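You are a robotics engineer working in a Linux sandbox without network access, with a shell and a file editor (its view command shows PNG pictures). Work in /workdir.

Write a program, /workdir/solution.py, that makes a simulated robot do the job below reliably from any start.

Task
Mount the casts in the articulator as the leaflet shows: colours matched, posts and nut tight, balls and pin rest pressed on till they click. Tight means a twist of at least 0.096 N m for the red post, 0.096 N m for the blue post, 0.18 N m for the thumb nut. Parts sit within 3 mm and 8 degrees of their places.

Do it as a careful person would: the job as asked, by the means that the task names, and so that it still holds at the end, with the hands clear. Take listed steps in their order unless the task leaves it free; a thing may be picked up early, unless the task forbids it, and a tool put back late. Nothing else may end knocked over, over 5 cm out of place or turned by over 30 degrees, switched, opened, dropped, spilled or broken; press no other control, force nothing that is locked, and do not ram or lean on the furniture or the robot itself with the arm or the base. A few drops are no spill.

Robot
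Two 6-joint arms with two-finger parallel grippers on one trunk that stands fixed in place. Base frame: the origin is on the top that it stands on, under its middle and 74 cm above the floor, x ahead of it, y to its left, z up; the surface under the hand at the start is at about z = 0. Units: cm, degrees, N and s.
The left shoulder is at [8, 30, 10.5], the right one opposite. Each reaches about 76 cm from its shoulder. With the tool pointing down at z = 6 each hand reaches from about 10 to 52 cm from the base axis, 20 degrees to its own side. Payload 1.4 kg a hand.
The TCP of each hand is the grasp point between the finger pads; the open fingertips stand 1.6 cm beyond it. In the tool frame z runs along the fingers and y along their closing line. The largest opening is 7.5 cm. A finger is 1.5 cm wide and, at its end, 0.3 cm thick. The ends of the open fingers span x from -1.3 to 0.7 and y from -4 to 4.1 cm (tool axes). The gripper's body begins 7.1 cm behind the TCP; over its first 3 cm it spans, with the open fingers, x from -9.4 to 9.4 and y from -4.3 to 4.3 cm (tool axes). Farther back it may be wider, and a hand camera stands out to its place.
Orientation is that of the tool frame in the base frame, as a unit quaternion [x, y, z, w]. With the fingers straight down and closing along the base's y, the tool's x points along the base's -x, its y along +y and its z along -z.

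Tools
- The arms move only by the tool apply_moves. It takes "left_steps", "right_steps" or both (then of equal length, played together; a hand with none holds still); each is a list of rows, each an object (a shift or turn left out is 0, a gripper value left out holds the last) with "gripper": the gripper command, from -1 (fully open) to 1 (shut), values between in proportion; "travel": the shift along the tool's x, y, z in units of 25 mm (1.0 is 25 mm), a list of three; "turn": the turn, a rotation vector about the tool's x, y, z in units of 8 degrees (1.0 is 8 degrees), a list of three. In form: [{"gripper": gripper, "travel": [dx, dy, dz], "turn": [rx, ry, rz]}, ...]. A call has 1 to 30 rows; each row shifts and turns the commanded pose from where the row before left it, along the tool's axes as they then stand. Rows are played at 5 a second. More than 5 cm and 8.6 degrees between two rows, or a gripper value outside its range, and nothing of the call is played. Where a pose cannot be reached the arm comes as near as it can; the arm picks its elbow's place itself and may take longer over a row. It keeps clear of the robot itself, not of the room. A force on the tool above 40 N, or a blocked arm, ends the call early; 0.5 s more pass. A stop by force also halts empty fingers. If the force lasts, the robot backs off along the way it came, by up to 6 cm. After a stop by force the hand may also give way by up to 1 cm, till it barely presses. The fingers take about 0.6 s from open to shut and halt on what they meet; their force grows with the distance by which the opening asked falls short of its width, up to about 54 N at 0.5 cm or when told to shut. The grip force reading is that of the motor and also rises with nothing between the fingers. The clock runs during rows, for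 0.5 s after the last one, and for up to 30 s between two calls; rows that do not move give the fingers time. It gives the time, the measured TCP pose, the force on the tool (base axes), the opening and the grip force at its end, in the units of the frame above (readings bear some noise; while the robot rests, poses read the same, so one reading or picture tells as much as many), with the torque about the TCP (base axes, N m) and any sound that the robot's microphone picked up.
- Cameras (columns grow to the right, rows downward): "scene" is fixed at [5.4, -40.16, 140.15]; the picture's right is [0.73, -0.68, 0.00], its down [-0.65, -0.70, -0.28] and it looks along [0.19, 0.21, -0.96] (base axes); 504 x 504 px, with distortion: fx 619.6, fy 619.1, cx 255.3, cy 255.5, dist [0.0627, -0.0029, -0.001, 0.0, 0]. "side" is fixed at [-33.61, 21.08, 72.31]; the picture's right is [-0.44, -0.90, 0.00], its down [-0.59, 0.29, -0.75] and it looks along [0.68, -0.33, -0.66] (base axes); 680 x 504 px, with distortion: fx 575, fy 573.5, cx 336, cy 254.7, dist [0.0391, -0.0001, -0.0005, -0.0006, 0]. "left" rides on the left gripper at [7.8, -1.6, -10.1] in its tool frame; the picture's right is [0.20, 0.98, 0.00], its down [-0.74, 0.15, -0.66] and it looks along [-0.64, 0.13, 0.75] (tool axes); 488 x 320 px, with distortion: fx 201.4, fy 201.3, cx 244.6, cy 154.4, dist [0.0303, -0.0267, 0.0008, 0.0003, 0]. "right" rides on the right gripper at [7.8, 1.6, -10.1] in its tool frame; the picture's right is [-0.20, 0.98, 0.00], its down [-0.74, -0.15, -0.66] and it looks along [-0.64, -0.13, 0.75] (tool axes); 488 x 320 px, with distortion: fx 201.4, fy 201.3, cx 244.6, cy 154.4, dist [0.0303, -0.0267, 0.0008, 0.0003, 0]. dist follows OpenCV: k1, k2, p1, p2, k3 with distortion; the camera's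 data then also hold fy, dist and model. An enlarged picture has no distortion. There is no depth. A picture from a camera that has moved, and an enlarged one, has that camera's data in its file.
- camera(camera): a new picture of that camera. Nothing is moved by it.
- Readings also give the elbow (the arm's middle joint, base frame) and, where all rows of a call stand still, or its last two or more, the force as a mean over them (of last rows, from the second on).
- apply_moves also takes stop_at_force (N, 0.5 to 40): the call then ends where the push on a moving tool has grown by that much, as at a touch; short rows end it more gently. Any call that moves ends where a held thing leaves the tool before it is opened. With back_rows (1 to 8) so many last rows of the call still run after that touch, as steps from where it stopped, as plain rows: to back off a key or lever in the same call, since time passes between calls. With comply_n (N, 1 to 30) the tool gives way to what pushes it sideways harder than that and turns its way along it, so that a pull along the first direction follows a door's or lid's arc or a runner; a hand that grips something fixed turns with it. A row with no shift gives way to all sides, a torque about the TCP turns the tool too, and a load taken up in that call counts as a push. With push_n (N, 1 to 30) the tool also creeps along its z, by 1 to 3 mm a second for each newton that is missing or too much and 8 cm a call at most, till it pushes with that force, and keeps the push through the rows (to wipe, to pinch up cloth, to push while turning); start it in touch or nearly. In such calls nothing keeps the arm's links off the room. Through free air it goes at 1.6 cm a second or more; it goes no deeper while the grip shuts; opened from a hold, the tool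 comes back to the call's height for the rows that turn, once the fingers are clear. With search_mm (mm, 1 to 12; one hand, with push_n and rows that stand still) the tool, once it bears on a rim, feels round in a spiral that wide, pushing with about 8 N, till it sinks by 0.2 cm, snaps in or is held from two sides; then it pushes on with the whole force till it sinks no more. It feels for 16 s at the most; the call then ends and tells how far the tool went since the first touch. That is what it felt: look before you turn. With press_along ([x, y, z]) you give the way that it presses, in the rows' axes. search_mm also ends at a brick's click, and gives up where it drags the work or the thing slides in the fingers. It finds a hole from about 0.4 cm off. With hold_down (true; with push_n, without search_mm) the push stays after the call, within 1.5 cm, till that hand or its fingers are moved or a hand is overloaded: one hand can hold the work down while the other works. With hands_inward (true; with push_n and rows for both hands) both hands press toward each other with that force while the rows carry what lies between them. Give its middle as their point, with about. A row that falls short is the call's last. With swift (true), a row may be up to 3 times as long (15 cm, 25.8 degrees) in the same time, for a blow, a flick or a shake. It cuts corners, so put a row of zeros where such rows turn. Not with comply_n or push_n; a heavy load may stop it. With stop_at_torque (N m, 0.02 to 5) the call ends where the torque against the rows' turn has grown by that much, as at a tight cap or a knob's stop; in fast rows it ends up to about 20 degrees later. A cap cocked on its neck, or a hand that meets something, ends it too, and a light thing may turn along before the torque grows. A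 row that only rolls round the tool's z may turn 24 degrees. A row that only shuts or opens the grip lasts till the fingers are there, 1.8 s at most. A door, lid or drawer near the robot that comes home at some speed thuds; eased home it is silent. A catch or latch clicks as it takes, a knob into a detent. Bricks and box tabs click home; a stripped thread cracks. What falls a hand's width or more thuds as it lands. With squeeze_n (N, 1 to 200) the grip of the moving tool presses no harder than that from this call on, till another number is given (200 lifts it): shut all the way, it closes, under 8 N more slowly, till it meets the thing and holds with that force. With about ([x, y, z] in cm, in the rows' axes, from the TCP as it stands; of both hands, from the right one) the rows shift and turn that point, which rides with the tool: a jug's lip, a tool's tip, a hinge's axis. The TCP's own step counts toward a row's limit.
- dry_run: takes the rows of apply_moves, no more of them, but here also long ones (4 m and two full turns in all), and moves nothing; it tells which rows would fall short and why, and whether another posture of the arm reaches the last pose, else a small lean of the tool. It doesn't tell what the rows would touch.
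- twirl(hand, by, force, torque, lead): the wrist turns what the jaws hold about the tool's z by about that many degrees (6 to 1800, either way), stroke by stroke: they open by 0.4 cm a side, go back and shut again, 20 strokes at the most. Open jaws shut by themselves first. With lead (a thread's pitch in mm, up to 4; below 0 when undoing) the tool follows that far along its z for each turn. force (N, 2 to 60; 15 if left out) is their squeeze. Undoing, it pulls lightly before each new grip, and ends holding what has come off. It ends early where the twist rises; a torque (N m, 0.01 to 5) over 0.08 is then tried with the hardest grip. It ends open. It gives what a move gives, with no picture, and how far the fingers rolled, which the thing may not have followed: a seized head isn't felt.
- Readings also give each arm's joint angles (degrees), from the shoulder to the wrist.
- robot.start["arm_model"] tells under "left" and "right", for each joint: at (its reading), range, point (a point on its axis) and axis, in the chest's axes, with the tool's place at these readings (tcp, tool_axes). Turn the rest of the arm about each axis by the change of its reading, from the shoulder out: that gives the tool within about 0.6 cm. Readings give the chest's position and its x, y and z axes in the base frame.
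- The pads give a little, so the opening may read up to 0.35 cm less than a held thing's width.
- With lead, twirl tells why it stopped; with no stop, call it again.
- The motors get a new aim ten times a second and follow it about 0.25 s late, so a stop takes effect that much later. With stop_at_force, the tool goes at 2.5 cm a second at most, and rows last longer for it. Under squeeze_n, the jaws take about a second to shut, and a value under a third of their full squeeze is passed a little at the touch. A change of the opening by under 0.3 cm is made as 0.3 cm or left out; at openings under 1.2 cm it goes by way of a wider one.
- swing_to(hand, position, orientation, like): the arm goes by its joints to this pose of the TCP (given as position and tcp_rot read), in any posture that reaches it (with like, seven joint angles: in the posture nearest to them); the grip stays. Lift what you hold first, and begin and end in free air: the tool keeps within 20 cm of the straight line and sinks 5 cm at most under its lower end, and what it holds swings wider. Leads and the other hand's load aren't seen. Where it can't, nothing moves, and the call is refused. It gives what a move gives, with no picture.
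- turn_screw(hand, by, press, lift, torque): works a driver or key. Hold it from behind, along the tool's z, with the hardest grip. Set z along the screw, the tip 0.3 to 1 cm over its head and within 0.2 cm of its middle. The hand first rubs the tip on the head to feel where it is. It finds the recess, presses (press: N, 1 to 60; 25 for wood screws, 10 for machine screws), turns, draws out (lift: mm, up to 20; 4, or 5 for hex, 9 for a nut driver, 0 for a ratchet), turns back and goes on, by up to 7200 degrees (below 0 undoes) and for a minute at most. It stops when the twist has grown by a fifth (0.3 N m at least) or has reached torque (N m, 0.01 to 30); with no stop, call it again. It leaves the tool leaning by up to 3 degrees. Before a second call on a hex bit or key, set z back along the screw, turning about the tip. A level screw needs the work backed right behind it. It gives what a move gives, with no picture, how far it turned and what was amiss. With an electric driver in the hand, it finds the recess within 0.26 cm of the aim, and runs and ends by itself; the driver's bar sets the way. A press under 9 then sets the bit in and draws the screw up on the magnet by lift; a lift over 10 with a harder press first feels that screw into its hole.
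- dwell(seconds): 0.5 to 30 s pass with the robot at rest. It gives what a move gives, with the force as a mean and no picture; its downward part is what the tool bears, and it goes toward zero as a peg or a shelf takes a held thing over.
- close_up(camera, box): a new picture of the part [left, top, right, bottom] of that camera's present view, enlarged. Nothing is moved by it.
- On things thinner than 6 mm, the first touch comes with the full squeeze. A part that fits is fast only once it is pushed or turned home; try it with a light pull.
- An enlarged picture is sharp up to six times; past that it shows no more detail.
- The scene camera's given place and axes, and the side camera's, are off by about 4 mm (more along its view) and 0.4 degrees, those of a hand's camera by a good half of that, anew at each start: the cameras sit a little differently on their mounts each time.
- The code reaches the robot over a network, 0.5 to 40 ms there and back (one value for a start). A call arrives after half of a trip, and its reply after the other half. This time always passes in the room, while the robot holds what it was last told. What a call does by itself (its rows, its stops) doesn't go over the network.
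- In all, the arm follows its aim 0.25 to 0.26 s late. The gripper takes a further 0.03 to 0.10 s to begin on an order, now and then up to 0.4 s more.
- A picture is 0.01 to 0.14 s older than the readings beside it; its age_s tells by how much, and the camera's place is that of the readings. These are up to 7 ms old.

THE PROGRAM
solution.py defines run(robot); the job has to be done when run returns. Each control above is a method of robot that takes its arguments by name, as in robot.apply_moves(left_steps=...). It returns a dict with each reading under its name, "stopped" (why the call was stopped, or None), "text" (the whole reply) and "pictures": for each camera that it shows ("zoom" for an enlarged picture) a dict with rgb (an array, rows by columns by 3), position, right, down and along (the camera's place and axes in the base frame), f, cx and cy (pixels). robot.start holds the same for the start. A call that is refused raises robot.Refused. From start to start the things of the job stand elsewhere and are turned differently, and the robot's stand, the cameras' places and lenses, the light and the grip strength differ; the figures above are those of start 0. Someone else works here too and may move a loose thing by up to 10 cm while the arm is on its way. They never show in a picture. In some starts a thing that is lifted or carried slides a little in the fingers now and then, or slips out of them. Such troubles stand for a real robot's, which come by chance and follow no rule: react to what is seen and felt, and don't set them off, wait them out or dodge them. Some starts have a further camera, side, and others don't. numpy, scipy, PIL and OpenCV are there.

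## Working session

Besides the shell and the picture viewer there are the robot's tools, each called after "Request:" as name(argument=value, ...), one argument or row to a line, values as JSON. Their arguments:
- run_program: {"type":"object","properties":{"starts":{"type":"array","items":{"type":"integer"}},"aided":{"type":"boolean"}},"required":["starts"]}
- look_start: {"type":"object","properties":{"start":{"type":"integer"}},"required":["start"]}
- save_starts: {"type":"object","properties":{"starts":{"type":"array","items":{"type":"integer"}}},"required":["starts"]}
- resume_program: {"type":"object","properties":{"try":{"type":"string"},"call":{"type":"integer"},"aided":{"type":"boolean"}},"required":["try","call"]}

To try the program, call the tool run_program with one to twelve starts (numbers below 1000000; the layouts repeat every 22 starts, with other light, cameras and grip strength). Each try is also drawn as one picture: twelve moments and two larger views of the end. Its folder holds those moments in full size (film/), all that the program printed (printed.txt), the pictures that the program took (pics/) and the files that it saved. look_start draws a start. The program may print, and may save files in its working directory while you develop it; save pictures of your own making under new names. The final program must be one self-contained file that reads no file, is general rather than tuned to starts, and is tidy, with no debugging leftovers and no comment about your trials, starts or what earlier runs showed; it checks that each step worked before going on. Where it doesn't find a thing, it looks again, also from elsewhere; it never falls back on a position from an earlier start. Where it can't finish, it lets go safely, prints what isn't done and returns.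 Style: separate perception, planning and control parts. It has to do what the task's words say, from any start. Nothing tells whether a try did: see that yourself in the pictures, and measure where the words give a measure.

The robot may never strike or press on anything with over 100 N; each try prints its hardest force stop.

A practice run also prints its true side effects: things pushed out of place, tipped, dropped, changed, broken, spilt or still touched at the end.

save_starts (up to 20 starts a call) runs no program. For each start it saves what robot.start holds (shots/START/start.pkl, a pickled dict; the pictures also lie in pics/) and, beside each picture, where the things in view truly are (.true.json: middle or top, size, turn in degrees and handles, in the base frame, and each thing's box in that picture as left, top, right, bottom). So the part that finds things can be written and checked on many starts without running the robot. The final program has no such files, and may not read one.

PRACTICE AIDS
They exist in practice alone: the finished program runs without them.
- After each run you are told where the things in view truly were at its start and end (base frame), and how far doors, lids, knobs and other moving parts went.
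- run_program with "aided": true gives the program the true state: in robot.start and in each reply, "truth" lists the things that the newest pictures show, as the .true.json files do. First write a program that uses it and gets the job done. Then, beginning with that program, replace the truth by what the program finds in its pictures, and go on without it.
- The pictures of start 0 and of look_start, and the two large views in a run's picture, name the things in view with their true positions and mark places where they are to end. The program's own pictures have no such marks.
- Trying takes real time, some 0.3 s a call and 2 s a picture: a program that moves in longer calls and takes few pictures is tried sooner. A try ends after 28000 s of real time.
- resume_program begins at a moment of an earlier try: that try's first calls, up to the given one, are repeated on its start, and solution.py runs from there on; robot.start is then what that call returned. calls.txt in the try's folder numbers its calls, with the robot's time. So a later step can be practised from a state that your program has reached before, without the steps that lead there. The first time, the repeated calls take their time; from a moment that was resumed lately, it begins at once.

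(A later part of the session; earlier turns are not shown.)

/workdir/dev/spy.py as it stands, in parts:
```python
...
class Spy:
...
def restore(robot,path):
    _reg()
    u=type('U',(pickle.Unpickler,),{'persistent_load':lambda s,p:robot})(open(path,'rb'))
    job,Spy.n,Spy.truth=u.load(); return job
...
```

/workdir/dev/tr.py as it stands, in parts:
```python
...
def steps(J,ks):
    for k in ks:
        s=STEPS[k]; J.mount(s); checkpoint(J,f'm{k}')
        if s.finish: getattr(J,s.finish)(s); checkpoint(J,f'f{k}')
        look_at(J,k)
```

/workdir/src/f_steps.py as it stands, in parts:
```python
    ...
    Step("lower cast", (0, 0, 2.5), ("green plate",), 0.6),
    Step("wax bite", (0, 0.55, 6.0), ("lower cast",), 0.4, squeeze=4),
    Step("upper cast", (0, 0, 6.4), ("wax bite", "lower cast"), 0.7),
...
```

```bash
cd /workdir; cat src/g_arm.py src/h_skills.py
```

```text
# ======================================================================================
# Control: moving one arm
# ======================================================================================

FRICTION = np.array([0.15, 0.33, 0.33, 0.33, 0.22, 0.18]) * DEG
STIFFNESS = np.array([80, 80, 80, 10, 10, 10]) * 100.0


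class Trouble(Exception):
    """A step that did not work out."""


def rows_between(A, B, shift=4.8, turn=8.4 * DEG):
    """Rows of apply_moves that take the commanded pose from A to B."""
    distance, angle = gap(A, B)
    way = between(A, B, np.linspace(0, 1, int(max(distance / shift, angle / turn)) + 2))
    return [{"travel": (s[:3] / 2.5).tolist(), "turn": (s[3:] / (8 * DEG)).tolist()}
            for s in step_of(inverse(way[:-1]) @ way[1:])]


class Arm:
    """Moves one hand to true poses, in spite of the errors of its readings and of friction."""

    def __init__(self, robot, side, belief, eyes):
        self.robot, self.side, self.belief, self.eyes = robot, side, belief, eyes
        self.hand = belief.hands[side]
        self.chain, self.reading = self.hand.chain, robot.start
        self.aim, self.droop = reading_pose(robot.start, side), np.zeros(6)
        self.aim_known = False

    @property
    def pose(self):
        return self.hand.pose

    @property
    def opening(self):
        return self.reading[f"{self.side}_grip_width"]

    @property
    def force(self):
        return np.array(self.reading.get(f"{self.side}_mean force", self.reading[f"{self.side}_contact_force"]))

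    def call(self, control, strain=0.0, **arguments):
        self.reading = getattr(self.robot, control)(**arguments)
        for side in SIDES:
            self.belief.follow(side, reading_pose(self.reading, side), strain * (side == self.side))
            self.eyes.openings[side] = self.reading[f"{side}_grip_width"]
        if self.reading["stopped"] or "out of reach" in self.reading["text"]:
            self.lose_aim()
        return self.reading

    def lose_aim(self):
        """After a stop or a control that moves by itself, the commanded pose is only roughly known."""
        self.aim, self.aim_known = self.chain.forward(self.hand.joints + self.droop), False

    def regain_aim(self):
        if not self.aim_known:
            self.aim = self.chain.forward(self.chain.within(self.hand.joints + self.droop))
            self.call("swing_to", hand=self.side, position=self.aim[:3, 3].tolist(),
                      orientation=Rotation.from_matrix(self.aim[:3, :3]).as_quat().tolist())
            self.aim_known = True

    def command(self, postures, gripper=None, **options):
        """Command these postures one after the other; tells whether all of them were played."""
        aims = [self.aim, *self.chain.forward(self.chain.within(np.array(postures)))]
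        rows = [(row, b) for a, b in zip(aims, aims[1:]) for row in rows_between(a, b)]
        for first in range(0, len(rows), 30):
            steps = [row if gripper is None else dict(row, gripper=gripper) for row, _ in rows[first:first + 30]]
            self.aim = aims[-1]
            if self.call("apply_moves", **{f"{self.side}_steps": steps}, **options)["stopped"]:
                return False
        return True

    def _lead(self, goal):
        """The readings at which the joints are truly at goal, and how far the command must lead them."""
        way = goal - self.hand.joints - self.hand.play
        goal = goal - np.clip(self.hand.play - 5 * way, -self.hand.PLAY, self.hand.PLAY)
        return goal, self.droop + np.clip(2.3 * (goal - self.hand.joints), -FRICTION, FRICTION)

    def travel(self, route, opening=None):
        """Follow a route of postures through free air."""
        self.regain_aim()
        way = np.vstack([route[:1]] + [joint_way(a, b, 0.5)[1:] for a, b in zip(route, route[1:])])
        poses = self.chain.forward(way)
        steps = step_of(inverse(poses[:-1]) @ poses[1:])
        effort = np.r_[0, np.cumsum(np.maximum(norm(steps[:, :3]) / 4.2, norm(steps[:, 3:]) / (7.6 * DEG)) + 1e-6)]
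        paces = np.convolve(np.ones(int(effort[-1]) + 1), (0.3, 0.4, 0.3))
        marks = np.cumsum(paces) * effort[-1] / paces.sum()
        postures = np.array([np.interp(marks, effort, column) for column in way.T]).T
        lead = self.droop + np.clip(np.diff(postures, axis=0, prepend=way[:1]), -FRICTION, FRICTION)
        if not self.command(postures + lead, None if opening is None else gripper_value(opening)):
            raise Trouble(f"the {self.side} arm was stopped on its way: {self.reading['stopped']}")

    def glide(self, T, pace=1.0, learn=True, **options):
        """Move straight to the true pose T, by pace cm a row at most."""
        distance, angle = gap(self.pose, T)
        count = int(max(distance / pace, angle / (4 * DEG))) + 1
        way = self.hand.joints_for(between(self.pose, T, np.arange(1, count + 1) / count))[0]
        goal, lead = self._lead(way[-1])
        done = self.command(way + (goal - way[-1]) + lead, **options)
        if done and learn:
            self.droop += 0.45 * np.clip(goal - self.hand.joints, -0.6 * DEG, 0.6 * DEG)
        return done

    def trace(self, way, **options):
        """Follow true poses that lie a row apart."""
        postures = self.hand.joints_for(way)[0]
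        return self.command(postures[1:] + self.droop + np.clip(2 * np.diff(postures, axis=0), -FRICTION, FRICTION), **options)

    def bear_down(self, T, at, force):
        """Aim at the true pose T, and so far beyond it that a point of the tool pushes down with that force."""
        joints = self.hand.joints_for(T)[0]
        give = -force * self.chain.rates(joints + self.hand.joint_errors(joints), at)[2] / STIFFNESS
        return self.command([joints + self.droop + give] * 2)

    def settle(self, T, at=(0, 0, 0), within=(0.06, 0.15), tries=5, pace=1.0):
        """Glide till a point of the tool is where T puts it, within a level and an upright tolerance."""
        for _ in range(tries):
            miss = point(T, at) - point(self.pose, at)
            if norm(miss[:2]) < within[0] and abs(miss[2]) < within[1] and gap(self.pose, T)[1] < 0.8 * DEG:
                return True
            if not self.glide(T, pace):
                raise Trouble(f"the {self.side} hand met something: {self.reading['stopped']}")
        return False

    def fingers(self, opening, **options):
        return self.call("apply_moves", **{f"{self.side}_steps": [{"gripper": gripper_value(opening)}]}, **options)


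def gripper_value(opening):
    return float(np.clip(1 - 2 * opening / FULL_OPENING, -1, 1))
# ======================================================================================
# Control: taking, placing, screwing and pressing
# ======================================================================================

PARKED = np.array([-50, -30, 110, 75, 90, 0]) * DEG
PITCH = 0.1
SCREW_GRIPS = {name: grips_at((0, 0), heights, width, tilts=range(-20, 21, 5)) for name, heights, width in (
    ("red post", (4.2, 6.7), 1.8), ("blue post", (4.2, 6.7), 1.8), ("thumb nut", (0.3, 1.6), 2.8))}
PRESSES = {"red ball": tip_presses(1.88 * Z, 0.7), "blue ball": tip_presses(1.88 * Z, 0.7), "pin rest": tip_presses(1.2 * Z, 0)}
TIP = (-0.25, 0, 1.6)
WIGGLES = 0.13 * np.array([(0, 0, 0), (0, 0, 0), (0, 0, 0), (1, 0, 0), (0, 1, 0), (-1, 0, 0), (0, -1, 0)])


class Bench:
    """The robot at its table, with the skills that the job is made of."""

    def __init__(self, robot):
        self.belief = Belief()
        for side in SIDES:
            chain = Chain(robot.start["arm_model"][side], np.array(robot.start["chest position"]))
            self.belief.add_hand(side, chain, reading_pose(robot.start, side))
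        self.eyes = Eyes(robot, self.belief)
        self.planner = Planner(self.belief, self.eyes)
        self.arms = {side: Arm(robot, side, self.belief, self.eyes) for side in SIDES}
        self.calibrated = set()

    def go(self, arm, joints, opening=None):
        if joints is None:
            raise Trouble(f"the {arm.side} arm does not reach there")
        arm.travel(self.planner.route(arm.side, joints, max(arm.opening, opening or 0)), opening)
        for name in self.planner.held(arm.side):
            self.loosen_in_hand(name, (0.1, 0.01, 0.1), (0.3, 2.0, 0.3))

    def park(self, arm):
        if norm(arm.hand.joints - PARKED) > 5 * DEG:
            self.go(arm, PARKED)

    def use(self, side):
        """Get one arm ready for work: the other one out of its way, and its own errors measured."""
        arm = self.arms[side]
        self.park(self.arms[SIDES[side == "left"]])
        self.planner.working = side
        if side not in self.calibrated:
            self.calibrate(arm)
        return arm

    def calibrate(self, arm):
        for roll in (0, 60, -60):
            joints = self.planner.viewpoint(arm.side, point(self.belief.pose("base"), SHAPES["base"].centre), roll)
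            if joints is not None:
                self.go(arm, joints, FULL_OPENING)
                self.eyes.look(arm.side, ["base"])
        self.calibrated.add(arm.side)

    def loosen_in_hand(self, name, shift, turn):
        """Allow for a slide of a held part, given along the tool's axes."""
        back = adjoint(inverse(self.belief.frames[name].pose))
        self.belief.loosen(name, back @ spread(shift, turn) @ back.T)

    def reach_for(self, arm, name, grip, lift):
        """Bring the open fingers around a part, looking at it on the way."""
        def aim(height=0.0):
            return shifted(self.belief.pose(name) @ grip.pose, height * Z)

        over = carry(self.belief.pose(name), SHAPES[name].corners)[:, 2].max() - carry(aim(), PAD)[:, 2].min()
        self.go(arm, self.planner.eased(arm.side, aim(over + 2.5)), grip.opening)
        self.eyes.look(arm.side, [name])
        arm.glide(aim(max(min(lift, over + 0.4), 0.6)), 1.5)
        self.eyes.look(arm.side, [name])
        arm.settle(aim(), within=(0.12, 0.1))
        self.eyes.look(arm.side, [name])
        arm.settle(aim(), within=(0.15, 0.12))

    def take(self, arm, step, grip, lift):
        name = step.name
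        self.reach_for(arm, name, grip, lift)
        arm.fingers(0, squeeze_n=step.squeeze)
        if abs(arm.opening - grip.width) > 0.6:
            raise Trouble(f"the fingers missed the {name}")
        self.belief.hang(name, arm.side)
        self.loosen_in_hand(name, (0.06, 0.15, 0.05), (1.5, 1.0, 3.0))
        arm.glide(shifted(arm.pose, lift * Z))
        self.eyes.look(arm.side, [name])

    def tool_for(self, name, T):
        """Where the hand has to be for the part that it holds to be at T."""
        return T @ inverse(self.belief.frames[name].pose)

    def watch(self, arm, name, onto):
        """Look at a held part and at what it goes onto."""
        foot = self.belief.pose(name)[:3, 3]
        focus = np.vstack([carry(self.belief.pose(name), SHAPES[name].corners), foot + carry(pose((0, 0, -1.5)), level(circle(3.0), 0))])
        return self.eyes.look(arm.side, [name, *onto], focus)

    def line_up(self, arm, name, onto, goal, height):
        """Hold a part that high over its goal, till the camera agrees."""
        for _ in range(5):
            arm.settle(self.tool_for(name, shifted(goal(), height * Z)), self.belief.frames[name].pose[:3, 3], (0.07, 0.15), 3)
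            self.watch(arm, name, onto)
            self.eyes.look("scene", [name, *onto, "base"])
            miss = step_of(inverse(goal()) @ self.belief.pose(name))
            if norm(miss[:2]) < 0.08 and norm(miss[3:]) < 1.2 * DEG:
                return

    def height(self, name, goal):
        return self.belief.pose(name)[2, 3] - goal()[2, 3]

    def ease_in(self, arm, step, goal):
        """Lower a part that is lined up, under a light push; tells whether it went far enough."""
        name, stalls, lead = step.name, 0, np.zeros(3)
        height = self.height(name, goal)
        while stalls < len(WIGGLES) and height > step.rest + 0.12:
            inside = height < step.entry - 0.3
            here = (self.belief.pose(name)[:3, 3] - goal()[:3, 3]) * (1, 1, 0)
            if inside:
                aside, stride = here / 2 + 0.5 * WIGGLES[stalls], 0.5 if stalls else 1.5
            else:
                lead = np.clip(lead - 0.5 * here * (stalls > 0), -0.15, 0.15)
                aside, stride = lead + WIGGLES[stalls], max(height - step.entry, 0) + 0.4
            target = max(height - stride, step.rest - 0.25)
            arm.glide(self.tool_for(name, shifted(goal(), aside + target * Z)), 0.3, learn=False)
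            self.loosen_in_hand(name, 0.02, 0.5)
            self.watch(arm, name, step.onto)
            before, height = height, self.height(name, goal)
            stalls = stalls + 1 if height > before - 0.1 else 0
            if stalls > 1 and height < step.rest + step.falls:
                break
        return height < step.rest + step.falls

    def lower(self, arm, step, goal):
        """Line a held part up over its goal, and lower it till it rests there."""
        name = step.name
        self.go(arm, self.planner.eased(arm.side, self.tool_for(name, shifted(goal(), (step.entry + 2.5) * Z))))
        self.watch(arm, name, step.onto)
        arm.glide(self.tool_for(name, shifted(goal(), (step.entry + 0.6) * Z)))
        self.watch(arm, name, step.onto)
        for _ in range(3):
            self.line_up(arm, name, step.onto, goal, step.entry + 0.3)
            if self.ease_in(arm, step, goal):
                return
        raise Trouble(f"the {name} does not go on")

    def let_go(self, arm, step, grip, goal, parent):
        name = step.name
        arm.fingers(grip.opening)
        fall = max(self.height(name, goal) - step.rest, 0)
        self.belief.hang(name, parent)
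        self.belief.frames[name].pose = shifted(self.belief.frames[name].pose, -fall * Z)
        self.belief.loosen(name, spread((0.1, 0.1, 0.1 + fall / 2), (1.5, 1.5, 2.0 * (name not in ROUND_PARTS))))
        over = carry(self.belief.pose(name), SHAPES[name].corners)[:, 2].max() - carry(arm.pose, PAD)[:, 2].min()
        self.rise(arm, over + 1.0)
        return self.eyes.look(arm.side, [name, *step.onto], carry(self.belief.pose(name), SHAPES[name].corners))

    def rise(self, arm, height):
        joints = self.planner.eased(arm.side, shifted(arm.pose, height * Z))
        arm.glide(shifted(arm.pose, height * Z) if joints is None else arm.hand.true_pose(joints))

    def carry_leg(self, step, leg, first, last):
        arm = self.use(leg.side)
        self.take(arm, step, leg.grip, step.lift if first else 1.5)
        parent = "base" if last else None
        place = inverse(self.belief.pose(parent)) @ leg.goal
        step = step if last else replace(step, onto=(), entry=0.1, rest=0.0, falls=0.25)

        def goal():
            return self.belief.pose(parent) @ place

        self.lower(arm, step, goal)
        self.let_go(arm, step, leg.grip, goal, parent)

    def mount(self, step):
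        legs = self.planner.transfer(step.name, self.belief.pose("base") @ pose(step.seat), step.lift, step.entry + 0.6)
        if legs is None:
            raise Trouble(f"no hand can bring the {step.name} to its place")
        for k, leg in enumerate(legs):
            self.carry_leg(step, leg, k == 0, k == len(legs) - 1)

    def screw(self, step):
        """Turn a part down its thread stroke by stroke, till the hardest grip slips on it."""
        name = step.name

        def axis():
            return self.belief.pose("base") @ pose(np.add(step.seat, (0, 0, self.above_seat(step))))

        side, grip, angle = self.planner.sweep(name, axis(), SCREW_GRIPS[name])
        arm = self.use(side)
        self.reach_for(arm, name, replace(grip, pose=inverse(self.belief.pose(name)) @ axis() @ grip.pose), 0.6)
        turned_by = 0
        while turned_by < 4.3 * 2 * np.pi:
            arm.fingers(0, squeeze_n=200 if turned_by + angle > 3.8 * 2 * np.pi else 20)
            fractions = np.linspace(0, 1, int(angle / (8 * DEG)) + 2)
            way = axis() @ pose(np.outer(fractions * angle * PITCH / (2 * np.pi) + 0.08, -Z), rot(np.outer(fractions * angle, -Z))) @ grip.pose
            arm.trace(way)
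            turned_by += angle
            arm.fingers(grip.opening)
            arm.trace(shifted(way[::-1], 0.1 * Z))
            self.belief.loosen(name, spread((0.01, 0.01, 0.08), (0.2, 0.2, 0)))
            self.belief.loosen("base", spread((0.05, 0.05, 0), (0, 0, 0.5)))
            self.watch(arm, name, step.onto)
            arm.settle(axis() @ grip.pose, within=(0.15, 0.15), tries=2)
        self.rise(arm, 4.5 if "post" in name else 2.5)

    def press(self, step):
        """Press a part down with the fingertips, harder and harder till it clicks."""
        name = step.name
        side, grip = self.planner.approach(name, PRESSES[name])
        arm = self.use(side)

        def aim(height):
            return shifted(self.belief.pose(name) @ grip.pose, height * Z)

        self.go(arm, self.planner.eased(side, aim(2.5)), grip.opening)
        self.eyes.look(side, [name, *step.onto], carry(self.belief.pose(name), SHAPES[name].corners))
        for height in (0.5, 0.3):
            arm.settle(aim(height), TIP, (0.1, 0.15), 3)
            self.eyes.look(side, [name, *step.onto], carry(self.belief.pose(name), SHAPES[name].corners))
        clicked = False
        for force in range(0, 37, 4):
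            went = arm.bear_down(aim(-0.2), TIP, force)
            clicked = "heard" in arm.reading and bool(arm.reading["heard"])
            if clicked or not went:
                break
        arm.regain_aim()
        self.rise(arm, 2.5)
        if not clicked:
            raise Trouble(f"the {name} did not click")
        self.belief.put(name, "base", pose(step.seat), spread(0.03, (0.5, 0.5, 0)))

    def above_seat(self, step):
        return self.belief.relative(step.name, "base")[0][2, 3] - step.seat[2]
```

```bash
cd /workdir; cat build.py dev/spy.py dev/tr.py dev/x1.py dev/x2.py dev/view.py dev/env.py dev/feas.py; ls runs/021_start16 runs/021_start16/pics | head -80
```

```text
"""build.py [dev file ...]: concatenates src (and dev tails) into solution.py"""
import glob,sys
text=''.join(open(f).read() for f in sorted(glob.glob('/workdir/src/*.py')))
for f in sys.argv[1:]: text+='\n\n'+open(f'/workdir/dev/{f}.py').read()
compile(text,'solution.py','exec')
open('/workdir/solution.py','w').write(text); print(len(text.splitlines()),'lines')
# ---- dev harness
import pickle, time, os, json, sys, types
np.set_printoptions(precision=2,suppress=True,linewidth=200)
LONG={'base':'articulator base','beam':'cross beam','green plate':'green mounting plate','orange plate':'orange mounting plate','red ball':'red hinge ball','blue ball':'blue hinge ball','board':'parts board'}
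SHORT={v:k for k,v in LONG.items()}
U6=np.r_[1,1,1,DEG,DEG,DEG]
class Spy:
    n=0; t=0; truth={}; pics=0
    def __init__(s,robot): s.__dict__['r']=robot; s.__dict__['start']=robot.start; s.__dict__['Refused']=robot.Refused; Spy.note(robot.start)
    @staticmethod
    def note(r):
        Spy.t=r.get('time_s',Spy.t)
        for t in r.get('truth') or []: Spy.truth[SHORT.get(t['name'],t['name'])]=t
    def __getattr__(s,name):
        def f(**k):
            Spy.n+=1; r=getattr(s.r,name)(**k); Spy.note(r)
            extra={a:b for a,b in r.items() if not(a.startswith(('left_','right_','chest')) or a in('text','pictures','time_s','truth') or 'joints allow' in a or b is None)}
            if extra and name not in('camera','close_up'): log('    >',name,extra)
            return r
        return f
def log(*a):
    with open('log.txt','a') as f: print(f'[{Spy.n} {Spy.t:.0f}s]',*a,file=f)
def truth_pose(n,t=None):
    t=t or Spy.truth[n]; R=rot(t['yaw']*DEG*Z)
    if t['tilt']>45: R=R@rot(90*DEG*Y)
    return pose(np.array(t['centre'])-R@SHAPES[n].centre,R)
def overlay(pic,items,others=(),up=2):
    im=cv2.resize(pic.rgb[:,:,::-1].astype(np.uint8),None,fx=up,fy=up,interpolation=cv2.INTER_CUBIC)
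    for k,(s,T) in enumerate(items):
        o=visible_outline(pic,s,T,items[:k]+items[k+1:]+list(others))
        for p,r in zip(o.pixels,o.rim): cv2.circle(im,tuple(np.round(((p+.5)*up-.5)*16).astype(int)),9,(0,255,0) if r else (0,255,255),-1,cv2.LINE_AA,4)
    return im
_study=Eyes.study
def study(self,picture,camera,names):
    _reg(); os.makedirs('looks',exist_ok=True); b=self.belief; fr=camera+' camera'
    state=pickle.dumps((b,self.openings)); before={n:b.relative(n,fr)[0] for n in b.frames if n in SHAPES}
    t=time.process_time(); fits=_study(self,picture,camera,names); t=time.process_time()-t
    log(f'    look {camera[0]}',' | '.join(f"{n} m{f.match:.2f} l{f.length:.0f} d{norm(point(f.pose,SHAPES[n].centre)-point(before[n],SHAPES[n].centre)):.2f}" for n,f in fits.items() if n in names or n=='base'))
    back=inverse(b.pose(fr))
    cv2.imwrite(f'looks/{Spy.n:04d}.png',picture.rgb[:,:,::-1].astype(np.uint8))
    pickle.dump(dict(state=state,camera=camera,names=names,fits=fits,focal=picture.focal,centre=picture.centre,read=picture.read_pose,truth=dict(Spy.truth),hands=self.arms_in(camera),after={n:back@b.pose(n) for n in before}),open(f'looks/{Spy.n:04d}.pkl','wb'))
    return fits
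Eyes.study=study
def _reg():
    m=types.ModuleType('sol'); m.__dict__.update(globals()); sys.modules['sol']=m
    for v in list(globals().values()):
        if isinstance(v,type) and v.__module__ in(__name__,'sol'): v.__module__='sol'
class Pk(pickle.Pickler):
    def persistent_id(s,o): return 'robot' if isinstance(o,Spy) else None
def checkpoint(job,tag):
    _reg()
    for l in job.eyes.lenses.values(): l._gradients={}
    Pk(open(f'cp_{tag}.pkl','wb')).dump((job,Spy.n,Spy.truth)); log('CHECKPOINT',tag,'call',Spy.n)
def restore(robot,path):
    _reg()
    u=type('U',(pickle.Unpickler,),{'persistent_load':lambda s,p:robot})(open(path,'rb'))
    job,Spy.n,Spy.truth=u.load(); return job
def seed_from_truth(job,start):
    import glob
    for f in glob.glob(f'/workdir/shots/{start}/pics/*.true.json'):
        for t in json.load(open(f))['things']: Spy.truth.setdefault(SHORT.get(t['name'],t['name']),t)
    a,b=(np.array(Spy.truth[n]['centre']) for n in('red post','blue post'))
    Spy.truth['board']=dict(centre=[b[0],b[1],2.1],yaw=np.arctan2(*(b-a)[1::-1])/DEG,tilt=0)
    for n,t in Spy.truth.items():
        if n in SHAPES:
            T=truth_pose(n); T[2,3]={'red post':.8,'blue post':.8,'incisal pin':1.2}.get(n,.9 if t['tilt']>45 else 0)
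            A=adjoint(inverse(pose((0,0,0),T[:3,:3])))
            job.belief.put(n,None,T,A@spread((.2,.2,.01),(.1,.1,0 if n in ROUND_PARTS and t['tilt']<45 else 1.5))@A.T+(spread(0,(2,2,0)) if n=='incisal pin' else 0))
        else: job.planner.obstacles.append((flat_pose(*t['centre'][:2],t['yaw']*DEG,t['centre'][2]),np.array(t['size'])/2+1,0))
def start_number():
    n=int(os.getcwd().split('start')[-1].split('_')[0]); return {6:50,7:51}.get(n%22,n%22)
def errs(job,*names):
    for n in names:
        t=Spy.truth[n]; T=job.belief.pose(n)
        log('  truth',n,t['centre'],'yaw',t['yaw'],'tilt',t['tilt'],t.get('foot_top_z'),'belief',point(T,SHAPES[n].centre),'yaw %.1f tilt %.1f'%(yaw_of(T)/DEG,np.arccos(min(1,T[2,2]))/DEG))
def state(arm,tag=''):
    r=arm.reading; s=arm.side
    log(' ',tag,'pos',arm.pose[:3,3],'aim-read',arm.aim[:3,3]-reading_pose(r,s)[:3,3],'F',arm.force,'T',r[s+'_wrist_torque'],'w',arm.opening,'gf',r[s+'_gripper_force'],'q',(arm.hand.joints/DEG).round(0))
_reg()
DEPTH=[0]
def brief(v):
    if isinstance(v,(Arm,)): return v.side
    if isinstance(v,Step): return v.name
    if isinstance(v,Grip): return 'grip(tilt %.0f)'%(np.arccos(-v.pose[2,2].clip(-1,1))/DEG*np.sign(v.pose[2,0]+1e-9))
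    if isinstance(v,Leg): return f'leg({v.side} {brief(v.grip)} {v.goal[:3,3]} c{v.cost:.1f})'
    if isinstance(v,(float,np.floating)): return '%.2f'%v
    if isinstance(v,(list,tuple)): return '['+' '.join(map(brief,v))+']'
    if isinstance(v,(str,int,bool)) or v is None: return str(v)
    return '.'
def traced(cls,name,after=None,quiet=False):
    f=getattr(cls,name)
    def g(self,*a,**k):
        if not quiet: log('|'*DEPTH[0]+name,*map(brief,a))
        DEPTH[0]+=1
        try: r=f(self,*a,**k)
        except Trouble as e: log('|'*DEPTH[0]+'TROUBLE in',name,e); raise
        finally: DEPTH[0]-=1
        if after: after(self,r,*a,**k)
        return r
    setattr(cls,name,g)
def seat_err(J,name):
    t=Spy.truth.get(name); B=truth_pose('base'); B[2,3]=0; s=[s for s in STEPS if s.name==name][0]
    c=point(inverse(B),t['centre']); T=J.belief.relative(name,'base')[0]
    log(f"   = {name}: true xy {c[:2]-s.seat[:2]-SHAPES[name].centre[:2]} z {t['foot_top_z']} yaw {wrap((t['yaw']-Spy.truth['base']['yaw'])*DEG)/DEG:.0f} tilt {t['tilt']} | belief {T[:3,3]-s.seat} yaw {yaw_of(T)/DEG:.1f} tilt {np.arccos(min(1,T[2,2]))/DEG:.1f}")
def _glide(arm,r,T,*a,**k):
    if k.get('learn')==False: log('   glide: miss',arm.pose[:3,3]-T[:3,3],'F',arm.force,*[(Spy.truth[n]['foot_top_z'][0],Spy.truth[n]['tilt']) for n in SHAPES if n in arm.belief.frames and arm.belief.root(n)==arm.side])
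def _call(arm,r,control,*a,**k):
    if arm.aim_known and control=='apply_moves':
        W=np.r_[r[arm.side+'_contact_force'],np.array(r[arm.side+'_wrist_torque'])*100]
        with open('lag.txt','a') as f: print(*(arm.chain.solve(arm.aim)[0]-arm.hand.joints),*(arm.chain.rates(arm.hand.joints).T@W/100),*(arm.hand.joints),file=f)
traced(Arm,'call',_call,True); traced(Arm,'glide',_glide,True)
traced(Arm,'fingers',lambda arm,r,*a,**k:log('   fingers',arm.opening,r[arm.side+'_gripper_force'],k),True)
traced(Arm,'trace',lambda arm,r,*a,**k:log('   trace Tz',arm.reading[arm.side+'_wrist_torque'][2],'w',arm.opening),True)
traced(Planner,'transfer',lambda s,r,*a:log('   plan',brief(r)),True); traced(Planner,'sweep',lambda s,r,*a:log('   sweep',brief(r)),True)
traced(Bench,'calibrate',lambda J,r,arm:log('   cal',arm.hand.values[:3],arm.hand.values[3:9]/DEG,'mount',J.belief.frames[arm.side+' camera'].pose[:3,3]))
traced(Bench,'reach_for',lambda J,r,arm,name,grip,lift:(log('   grip miss',step_of(inverse(J.belief.pose(name)@grip.pose)@arm.pose)/U6,'q',(arm.hand.joints/DEG).round()),errs(J,name)))
traced(Bench,'take',lambda J,r,arm,step,grip,lift:log('   in hand',step_of(J.belief.frames[step.name].pose@grip.pose)/U6))
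traced(Bench,'line_up',lambda J,r,arm,name,onto,goal,h:(log('   lined',step_of(inverse(goal())@J.belief.pose(name))/U6,'q',(arm.hand.joints/DEG).round()),seat_err(J,name)))
traced(Bench,'lower',lambda J,r,arm,step,goal:seat_err(J,step.name))
traced(Bench,'let_go',lambda J,r,arm,step,*a:seat_err(J,step.name))
traced(Bench,'mount'); traced(Bench,'press',lambda J,r,step:seat_err(J,step.name)); traced(Arm,'bear_down',lambda arm,r,T,at,f:log('   bear',f,point(arm.pose,at)-point(T,at),arm.force),True); traced(Bench,'screw',lambda J,r,step:seat_err(J,step.name))
def look_at(J,tag):
    p=J.eyes.picture('scene',carry(J.belief.pose('base'),np.array([[-8,-9,0],[8,9,14],[8,-9,0],[-8,9,14.]])),1); cv2.imwrite(f'scene_{tag}.png',p.rgb[:,:,::-1].astype(np.uint8))

def steps(J,ks):
    for k in ks:
        s=STEPS[k]; J.mount(s); checkpoint(J,f'm{k}')
        if s.finish: getattr(J,s.finish)(s); checkpoint(J,f'f{k}')
        look_at(J,k)
def run(robot):
    robot=Spy(robot); J=Bench(robot); seed_from_truth(J,start_number())
    for k,s in enumerate(STEPS[:4]):
        J.mount(s); checkpoint(J,f'm{k}')
        if s.finish=='screw': J.screw(s); checkpoint(J,f'f{k}')
def run(robot):
    robot=Spy(robot); J=restore(robot,'/workdir/runs/020_start16/cp_f3.pkl'); b=J.belief; J.planner.working='right'
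    b.put('red ball','base',pose(STEPS[3].seat),spread(.03,(.5,.5,0)))
    steps(J,range(4,9))
"""view.py run call[,call..] [cols] [raw]: overlays of saved looks -> pics/m1.png"""
import sys,glob
src=''.join(open(f).read() for f in sorted(glob.glob('/workdir/src/*.py')))+open('/workdir/dev/spy.py').read()
exec(compile(src,'sol','exec'))
sys.path.insert(0,'/workdir/dev')
from rect import tile,out
def load_look(run,n):
    d=pickle.load(open(f'/workdir/runs/{run}/looks/{n:04d}.pkl','rb')); R=d['read']
    d['pic']=Picture(dict(rgb=cv2.imread(f'/workdir/runs/{run}/looks/{n:04d}.png')[:,:,::-1],f=d['focal'],cx=d['centre'][0]+.5,cy=d['centre'][1]+.5,position=R[:3,3],right=R[:3,0],down=R[:3,1],along=R[:3,2]))
    return d
def looks_of(run): return sorted(int(f[-8:-4]) for f in glob.glob(f'/workdir/runs/{run}/looks/*.png'))
if __name__=='__main__':
    run=sys.argv[1]; have=looks_of(run); ns=[]
    for a in sys.argv[2].split(','):
        lo,hi=(a.split('-')*2)[:2]; ns+=[n for n in have if int(lo)<=n<=int(hi)]
    cols=int(sys.argv[3]) if len(sys.argv)>3 else 3; ims=[]
    for n in ns:
        d=load_look(run,n); up=1.6 if cols<=2 else 1.08 if cols==3 else .82
        if d['camera']=='scene': up*=.66
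        im=overlay(d['pic'],[] if len(sys.argv)>4 else [(SHAPES[k],f.pose) for k,f in d['fits'].items()],[(hand_shape(w) if isinstance(w,float) else w,T) for w,T in d['hands']],up)
        cv2.putText(im,str(n),(4,16),0,.55,(255,0,255),2); ims.append(im)
    out(tile(ims,cols))
import sys,glob
src=''.join(open(f).read() for f in sorted(glob.glob('/workdir/src/*.py')))+open('/workdir/dev/spy.py').read()
exec(compile(src,'sol','exec'))
sys.path.insert(0,'/workdir/dev')
from rect import tile,out
from env import *
class R0:
    def __init__(s,n): s.start=pickle.load(open(f'/workdir/shots/{n}/start.pkl','rb'))
class J0:
    def __init__(s,n):
        Spy.truth={}; r=R0(n); s.belief=b=Belief(); st=r.start
        for k in SIDES: b.add_hand(k,Chain(st['arm_model'][k],np.array(st['chest position'])),reading_pose(st,k))
        s.eyes=Eyes(r,b); s.planner=Planner(b,s.eyes); seed_from_truth(s,n)
LAY=[0,1,2,3,4,5,50,51]+list(range(8,22))
if __name__=='__main__':
  for n in ([int(a) for a in sys.argv[1:]] or LAY):
    J=J0(n); b=J.belief; B=b.pose('base'); row=[]; t=time.time()
    for s in STEPS:
        G=B@pose(s.seat)
        if s.name not in b.frames: row.append(s.name+' ??')
        else:
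            p=J.planner.transfer(s.name,G,s.lift,s.entry+.6)
            row.append(''.join(w[0] for w in s.name.split())+':'+('---- '+str(b.pose(s.name)[:2,3].round()) if p is None else '+'.join(f'{l.side[0]}{l.cost:.0f}' for l in p)))
        b.put(s.name,'base',pose(s.seat),spread(.1,1))
    print(n,B[:2,3].round(),round(yaw_of(B)/DEG),' '.join(row),'%.0fs'%(time.time()-t),flush=True)
runs/021_start16:
calls.txt
cp_f4.pkl
cp_f6.pkl
cp_m4.pkl
cp_m5.pkl
cp_m6.pkl
cp_m7.pkl
cp_m8.pkl
film
film.png
lag.txt
log.txt
looks
pics
printed.txt
scene_4.png
scene_5.png
scene_6.png
scene_7.png
scene_8.png
solution.py

runs/021_start16/pics:
311_zoom.json
311_zoom.png
313_zoom.json
313_zoom.png
315_zoom.json
315_zoom.png
318_zoom.json
318_zoom.png
323_zoom.json
323_zoom.png
325_zoom.json
325_zoom.png
327_zoom.json
327_zoom.png
331_zoom.json
331_zoom.png
332_zoom.json
332_zoom.png
334_zoom.json
334_zoom.png
336_zoom.json
336_zoom.png
340_zoom.json
340_zoom.png
342_zoom.json
342_zoom.png
344_zoom.json
344_zoom.png
346_zoom.json
346_zoom.png
352_zoom.json
352_zoom.png
354_zoom.json
354_zoom.png
356_zoom.json
356_zoom.png
359_zoom.json
359_zoom.png
362_zoom.json
362_zoom.png
364_zoom.json
364_zoom.png
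367_zoom.json
367_zoom.png
369_zoom.json
369_zoom.png
370_zoom.json
370_zoom.png
372_zoom.json
372_zoom.png
374_zoom.json
374_zoom.png
377_zoom.json
377_zoom.png
378_zoom.json
378_zoom.png
```

```bash
cd /workdir; grep CHECKP runs/021_start16/log.txt; tail -3 runs/021_start16/calls.txt; ls start0/pics; cat shots/16/pics/*scene.true.json | head -c 3000
```

```text
[298 437s] CHECKPOINT m4 call 298
[309 447s] CHECKPOINT f4 call 309
[334 465s] CHECKPOINT m5 call 334
[359 487s] CHECKPOINT m6 call 359
[370 498s] CHECKPOINT f6 call 370
[428 549s] CHECKPOINT m7 call 428
[457 575s] CHECKPOINT m8 call 457
456 575.4 s apply_moves
457 575.4 s close_up
458 576.0 s close_up
000_left.json
000_left.png
000_right.json
000_right.png
000_scene.json
000_scene.png
000_side.json
000_side.png
{"time_s": 0.0, "things": [{"name": "articulator base", "centre": [19.6, -3.1, 1.4], "size": [14.8, 16.3, 2.7], "yaw": 102.0, "tilt": 0, "foot_top_z": [0.0, 2.7], "box": [231, 258, 308, 326]}, {"name": "cross beam", "centre": [31.6, 15.5, 0.5], "size": [13.6, 2.2, 1.0], "yaw": -85.0, "tilt": 0, "foot_top_z": [0.0, 1.0], "box": [152, 284, 195, 335]}, {"name": "green mounting plate", "centre": [21.0, -18.6, 0.8], "size": [5.6, 5.6, 1.6], "yaw": 132.0, "tilt": 0, "foot_top_z": [0.0, 1.6], "box": [289, 225, 312, 247]}, {"name": "lower cast", "centre": [20.6, -29.6, 1.9], "size": [6.7, 5.7, 3.7], "yaw": -117.0, "tilt": 0, "foot_top_z": [0.0, 3.7], "box": [314, 191, 342, 219]}, {"name": "wax bite", "centre": [29.7, -41.5, 0.5], "size": [6.7, 5.3, 1.0], "yaw": 132.0, "tilt": 0, "foot_top_z": [0.0, 1.1], "box": [319, 145, 340, 168]}, {"name": "upper cast", "centre": [40.8, -10.6, 2.2], "size": [6.7, 5.7, 4.3], "yaw": -45.0, "tilt": 0, "foot_top_z": [0.0, 4.3], "box": [208, 194, 231, 222]}, {"name": "orange mounting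 plate", "centre": [41.9, -21.2, 1.5], "size": [5.6, 5.6, 3.0], "yaw": 17.0, "tilt": 0, "foot_top_z": [0.0, 3.0], "box": [234, 171, 255, 191]}, {"name": "upper arm", "centre": [44.2, 20.0, 0.8], "size": [13.6, 15.0, 1.6], "yaw": -110.0, "tilt": 0, "foot_top_z": [0.0, 1.6], "box": [85, 250, 141, 317]}, {"name": "incisal pin", "centre": [23.9, 11.1, 7.0], "size": [1.4, 1.4, 11.6], "yaw": -99.0, "tilt": 2, "foot_top_z": [1.2, 12.8], "box": [203, 300, 211, 314]}, {"name": "red post", "centre": [25.6, 21.3, 5.2], "size": [1.8, 1.8, 8.8], "yaw": -99.0, "tilt": 0, "foot_top_z": [0.8, 9.6], "box": [165, 334, 179, 348]}, {"name": "red hinge ball", "centre": [33.8, -31.8, 0.9], "size": [1.8, 1.8, 2.6], "yaw": 81.0, "tilt": 90, "foot_top_z": [0.0, 1.8], "box": [290, 165, 300, 175]}, {"name": "blue post", "centre": [24.8, 16.1, 5.2], "size": [1.8, 1.8, 8.8], "yaw": -99.0, "tilt": 0, "foot_top_z": [0.8, 9.6], "box": [186, 319, 197, 333]}, {"name": "blue hinge ball", "centre": [39.2, 6.5, 0.9], "size": [1.8, 1.8, 2.6], "yaw": -116.0, "tilt": 90, "foot_top_z": [0.0, 1.8], "box": [171, 258, 183, 267]}, {"name": "pin rest", "centre": [36.3, 42.5, 0.6], "size": [3.0, 3.0, 1.2], "yaw": -133.0, "tilt": 0, "foot_top_z": [0.0, 1.2], "box": [63, 379, 79, 394]}, {"name": "thumb nut", "centre": [40.2, -44.1, 0.8], "size": [2.8, 2.8, 1.6], "yaw": -70.0, "tilt": 0, "foot_top_z": [0.0, 1.6], "box": [299, 122, 311, 133]}, {"name": "parts board", "centre": [24.8, 16.1, 2.1], "size": [15.0, 4.8, 4.2], "yaw": -99.0, "tilt": 0, "foot_top_z": [0.0, 4.2], "box": [161, 302, 225, 359]}]}
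```

View /workdir/runs/021_start16/scene_8.png

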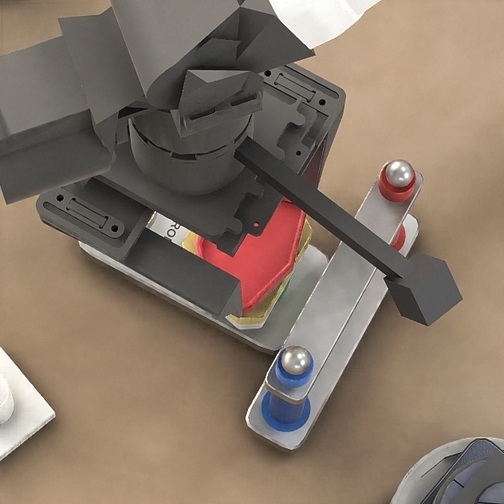

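View /workdir/start0/pics/000_scene.png

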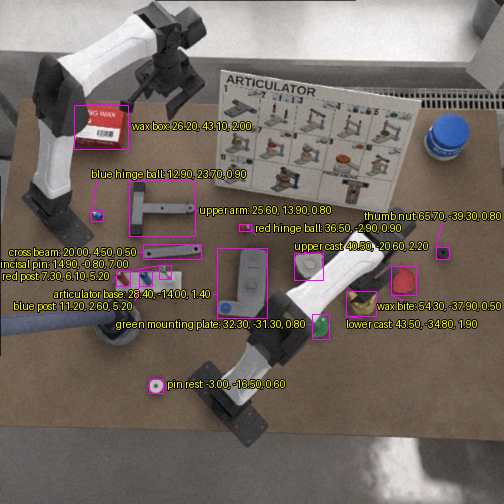

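```bash
cd /workdir; ls -la pics | head -50; ls runs/003_start0 runs/003_start0/pics | head -60
```

```text
total 1364
drwxr-xr-x 2 agent agent    4096 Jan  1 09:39 .
drwxr-xr-x 8 agent agent    4096 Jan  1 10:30 ..
-rw-r--r-- 1 agent agent 1385790 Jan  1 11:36 m1.png
runs/003_start0:
a1.png
a2.png
a3.png
a4.png
a5.png
a6.png
b1.png
b2.png
b3.png
b4.png
b5.png
b6.png
b7.png
calls.txt
film
film.png
l1.png
l2.png
pics
printed.txt
solution.py

runs/003_start0/pics:
000_left.json
000_left.png
000_right.json
000_right.png
000_scene.json
000_scene.png
000_side.json
000_side.png
001_zoom.json
001_zoom.png
002_zoom.json
002_zoom.png
003_zoom.json
003_zoom.png
004_zoom.json
004_zoom.png
005_zoom.json
005_zoom.png
006_zoom.json
006_zoom.png
007_zoom.json
007_zoom.png
008_zoom.json
008_zoom.png
009_zoom.json
009_zoom.png
010_zoom.json
010_zoom.png
011_zoom.json
011_zoom.png
012_zoom.json
012_zoom.png
013_zoom.json
013_zoom.png
014_zoom.json
014_zoom.png
```

```bash
cd /workdir; python3 -c "
import cv2,numpy as np
ims=[cv2.resize(cv2.imread(f'runs/003_start0/a{k}.png'),(620,620),interpolation=cv2.INTER_CUBIC) for k in range(1,7)]
cv2.imwrite('pics/m1.png',np.vstack([np.hstack(ims[:3]),np.hstack(ims[3:])]))
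"; cat dev/rect.py
```

```text
from lib0 import *
def load(run): return pickle.load(open(f'/workdir/runs/{run}/log.pkl','rb'))
def rect(p,T,xr,yr,ppc=60,grid=1,plane='xy',off=0):
    xs=np.arange(xr[0],xr[1],1/ppc); ys=np.arange(yr[1],yr[0],-1/ppc)
    X,Y=np.meshgrid(xs,ys); Z=np.full_like(X,off)
    L={'xy':(X,Y,Z),'xz':(X,Z,Y),'yz':(Z,X,Y)}[plane]
    P=np.stack(L,-1)@T[:3,:3].T+T[:3,3]
    uv=proj(p,P).astype(np.float32)
    im=cv2.remap(np.ascontiguousarray(p['rgb'][:,:,::-1]),uv[...,0]-.5,uv[...,1]-.5,cv2.INTER_CUBIC)
    for x in np.arange(np.ceil(xr[0]/grid)*grid,xr[1],grid):
        for y in np.arange(np.ceil(yr[0]/grid)*grid,yr[1],grid):
            u=int(round((x-xr[0])*ppc)); v=int(round((yr[1]-y)*ppc))
            cv2.circle(im,(u,v),1 if (abs(x)+abs(y))>1e-6 else 3,(0,255,255),-1)
    return im
def tile(ims,n):
    h=max(i.shape[0] for i in ims); w=max(i.shape[1] for i in ims)
    ims=[cv2.copyMakeBorder(i,0,h-i.shape[0],0,w-i.shape[1],0) for i in ims]
    while len(ims)%n: ims.append(np.zeros_like(ims[0]))
    return np.vstack([np.hstack(ims[i:i+n]) for i in range(0,len(ims),n)])
def out(im,name='m1'): cv2.imwrite(f'/workdir/pics/{name}.png',im)
def truthT(e,name=None):
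    t=[t for t in e['truth'] if t['name']==(name or e['tag'])][0]
    return pose(rz(t['yaw']),t['centre'][:2]+[0])
```

View /workdir/pics/m1.png

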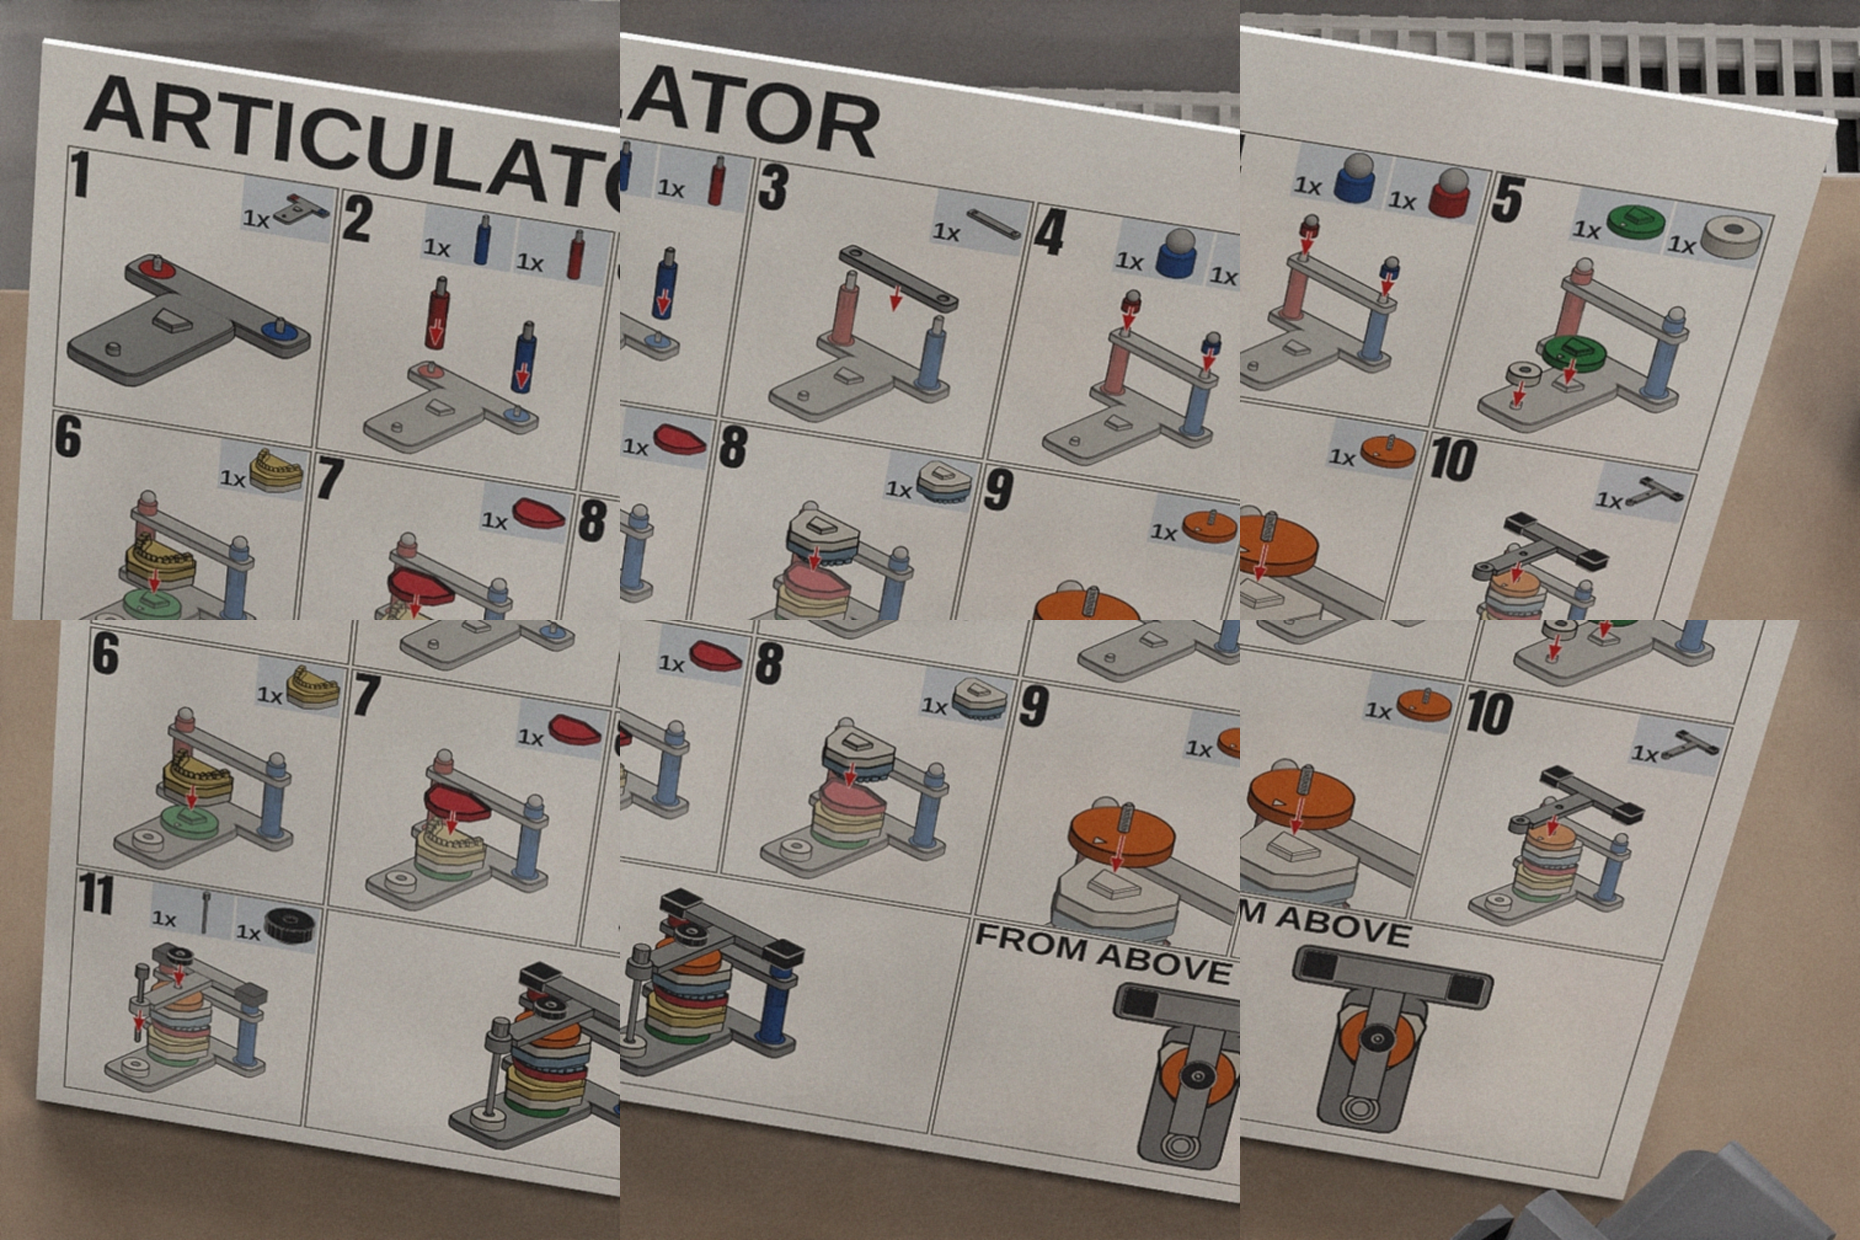

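```bash
cd /workdir; sed -i 's/Step("wax bite", (0, 0.55, 6.0)/Step("wax bite", (0, 0.55, 5.8)/' src/f_steps.py; sed -i 's/("lower cast",), 0.4, squeeze=4/("lower cast",), 0.5, squeeze=4/' src/f_steps.py
cat > dev/x2.py <<'E'
def run(robot):
    robot=Spy(robot); J=restore(robot,'/workdir/runs/021_start16/cp_m8.pkl'); b=J.belief
    steps(J,range(9,13))
E
python3 build.py spy tr x2
```

```text
1918 lines
```

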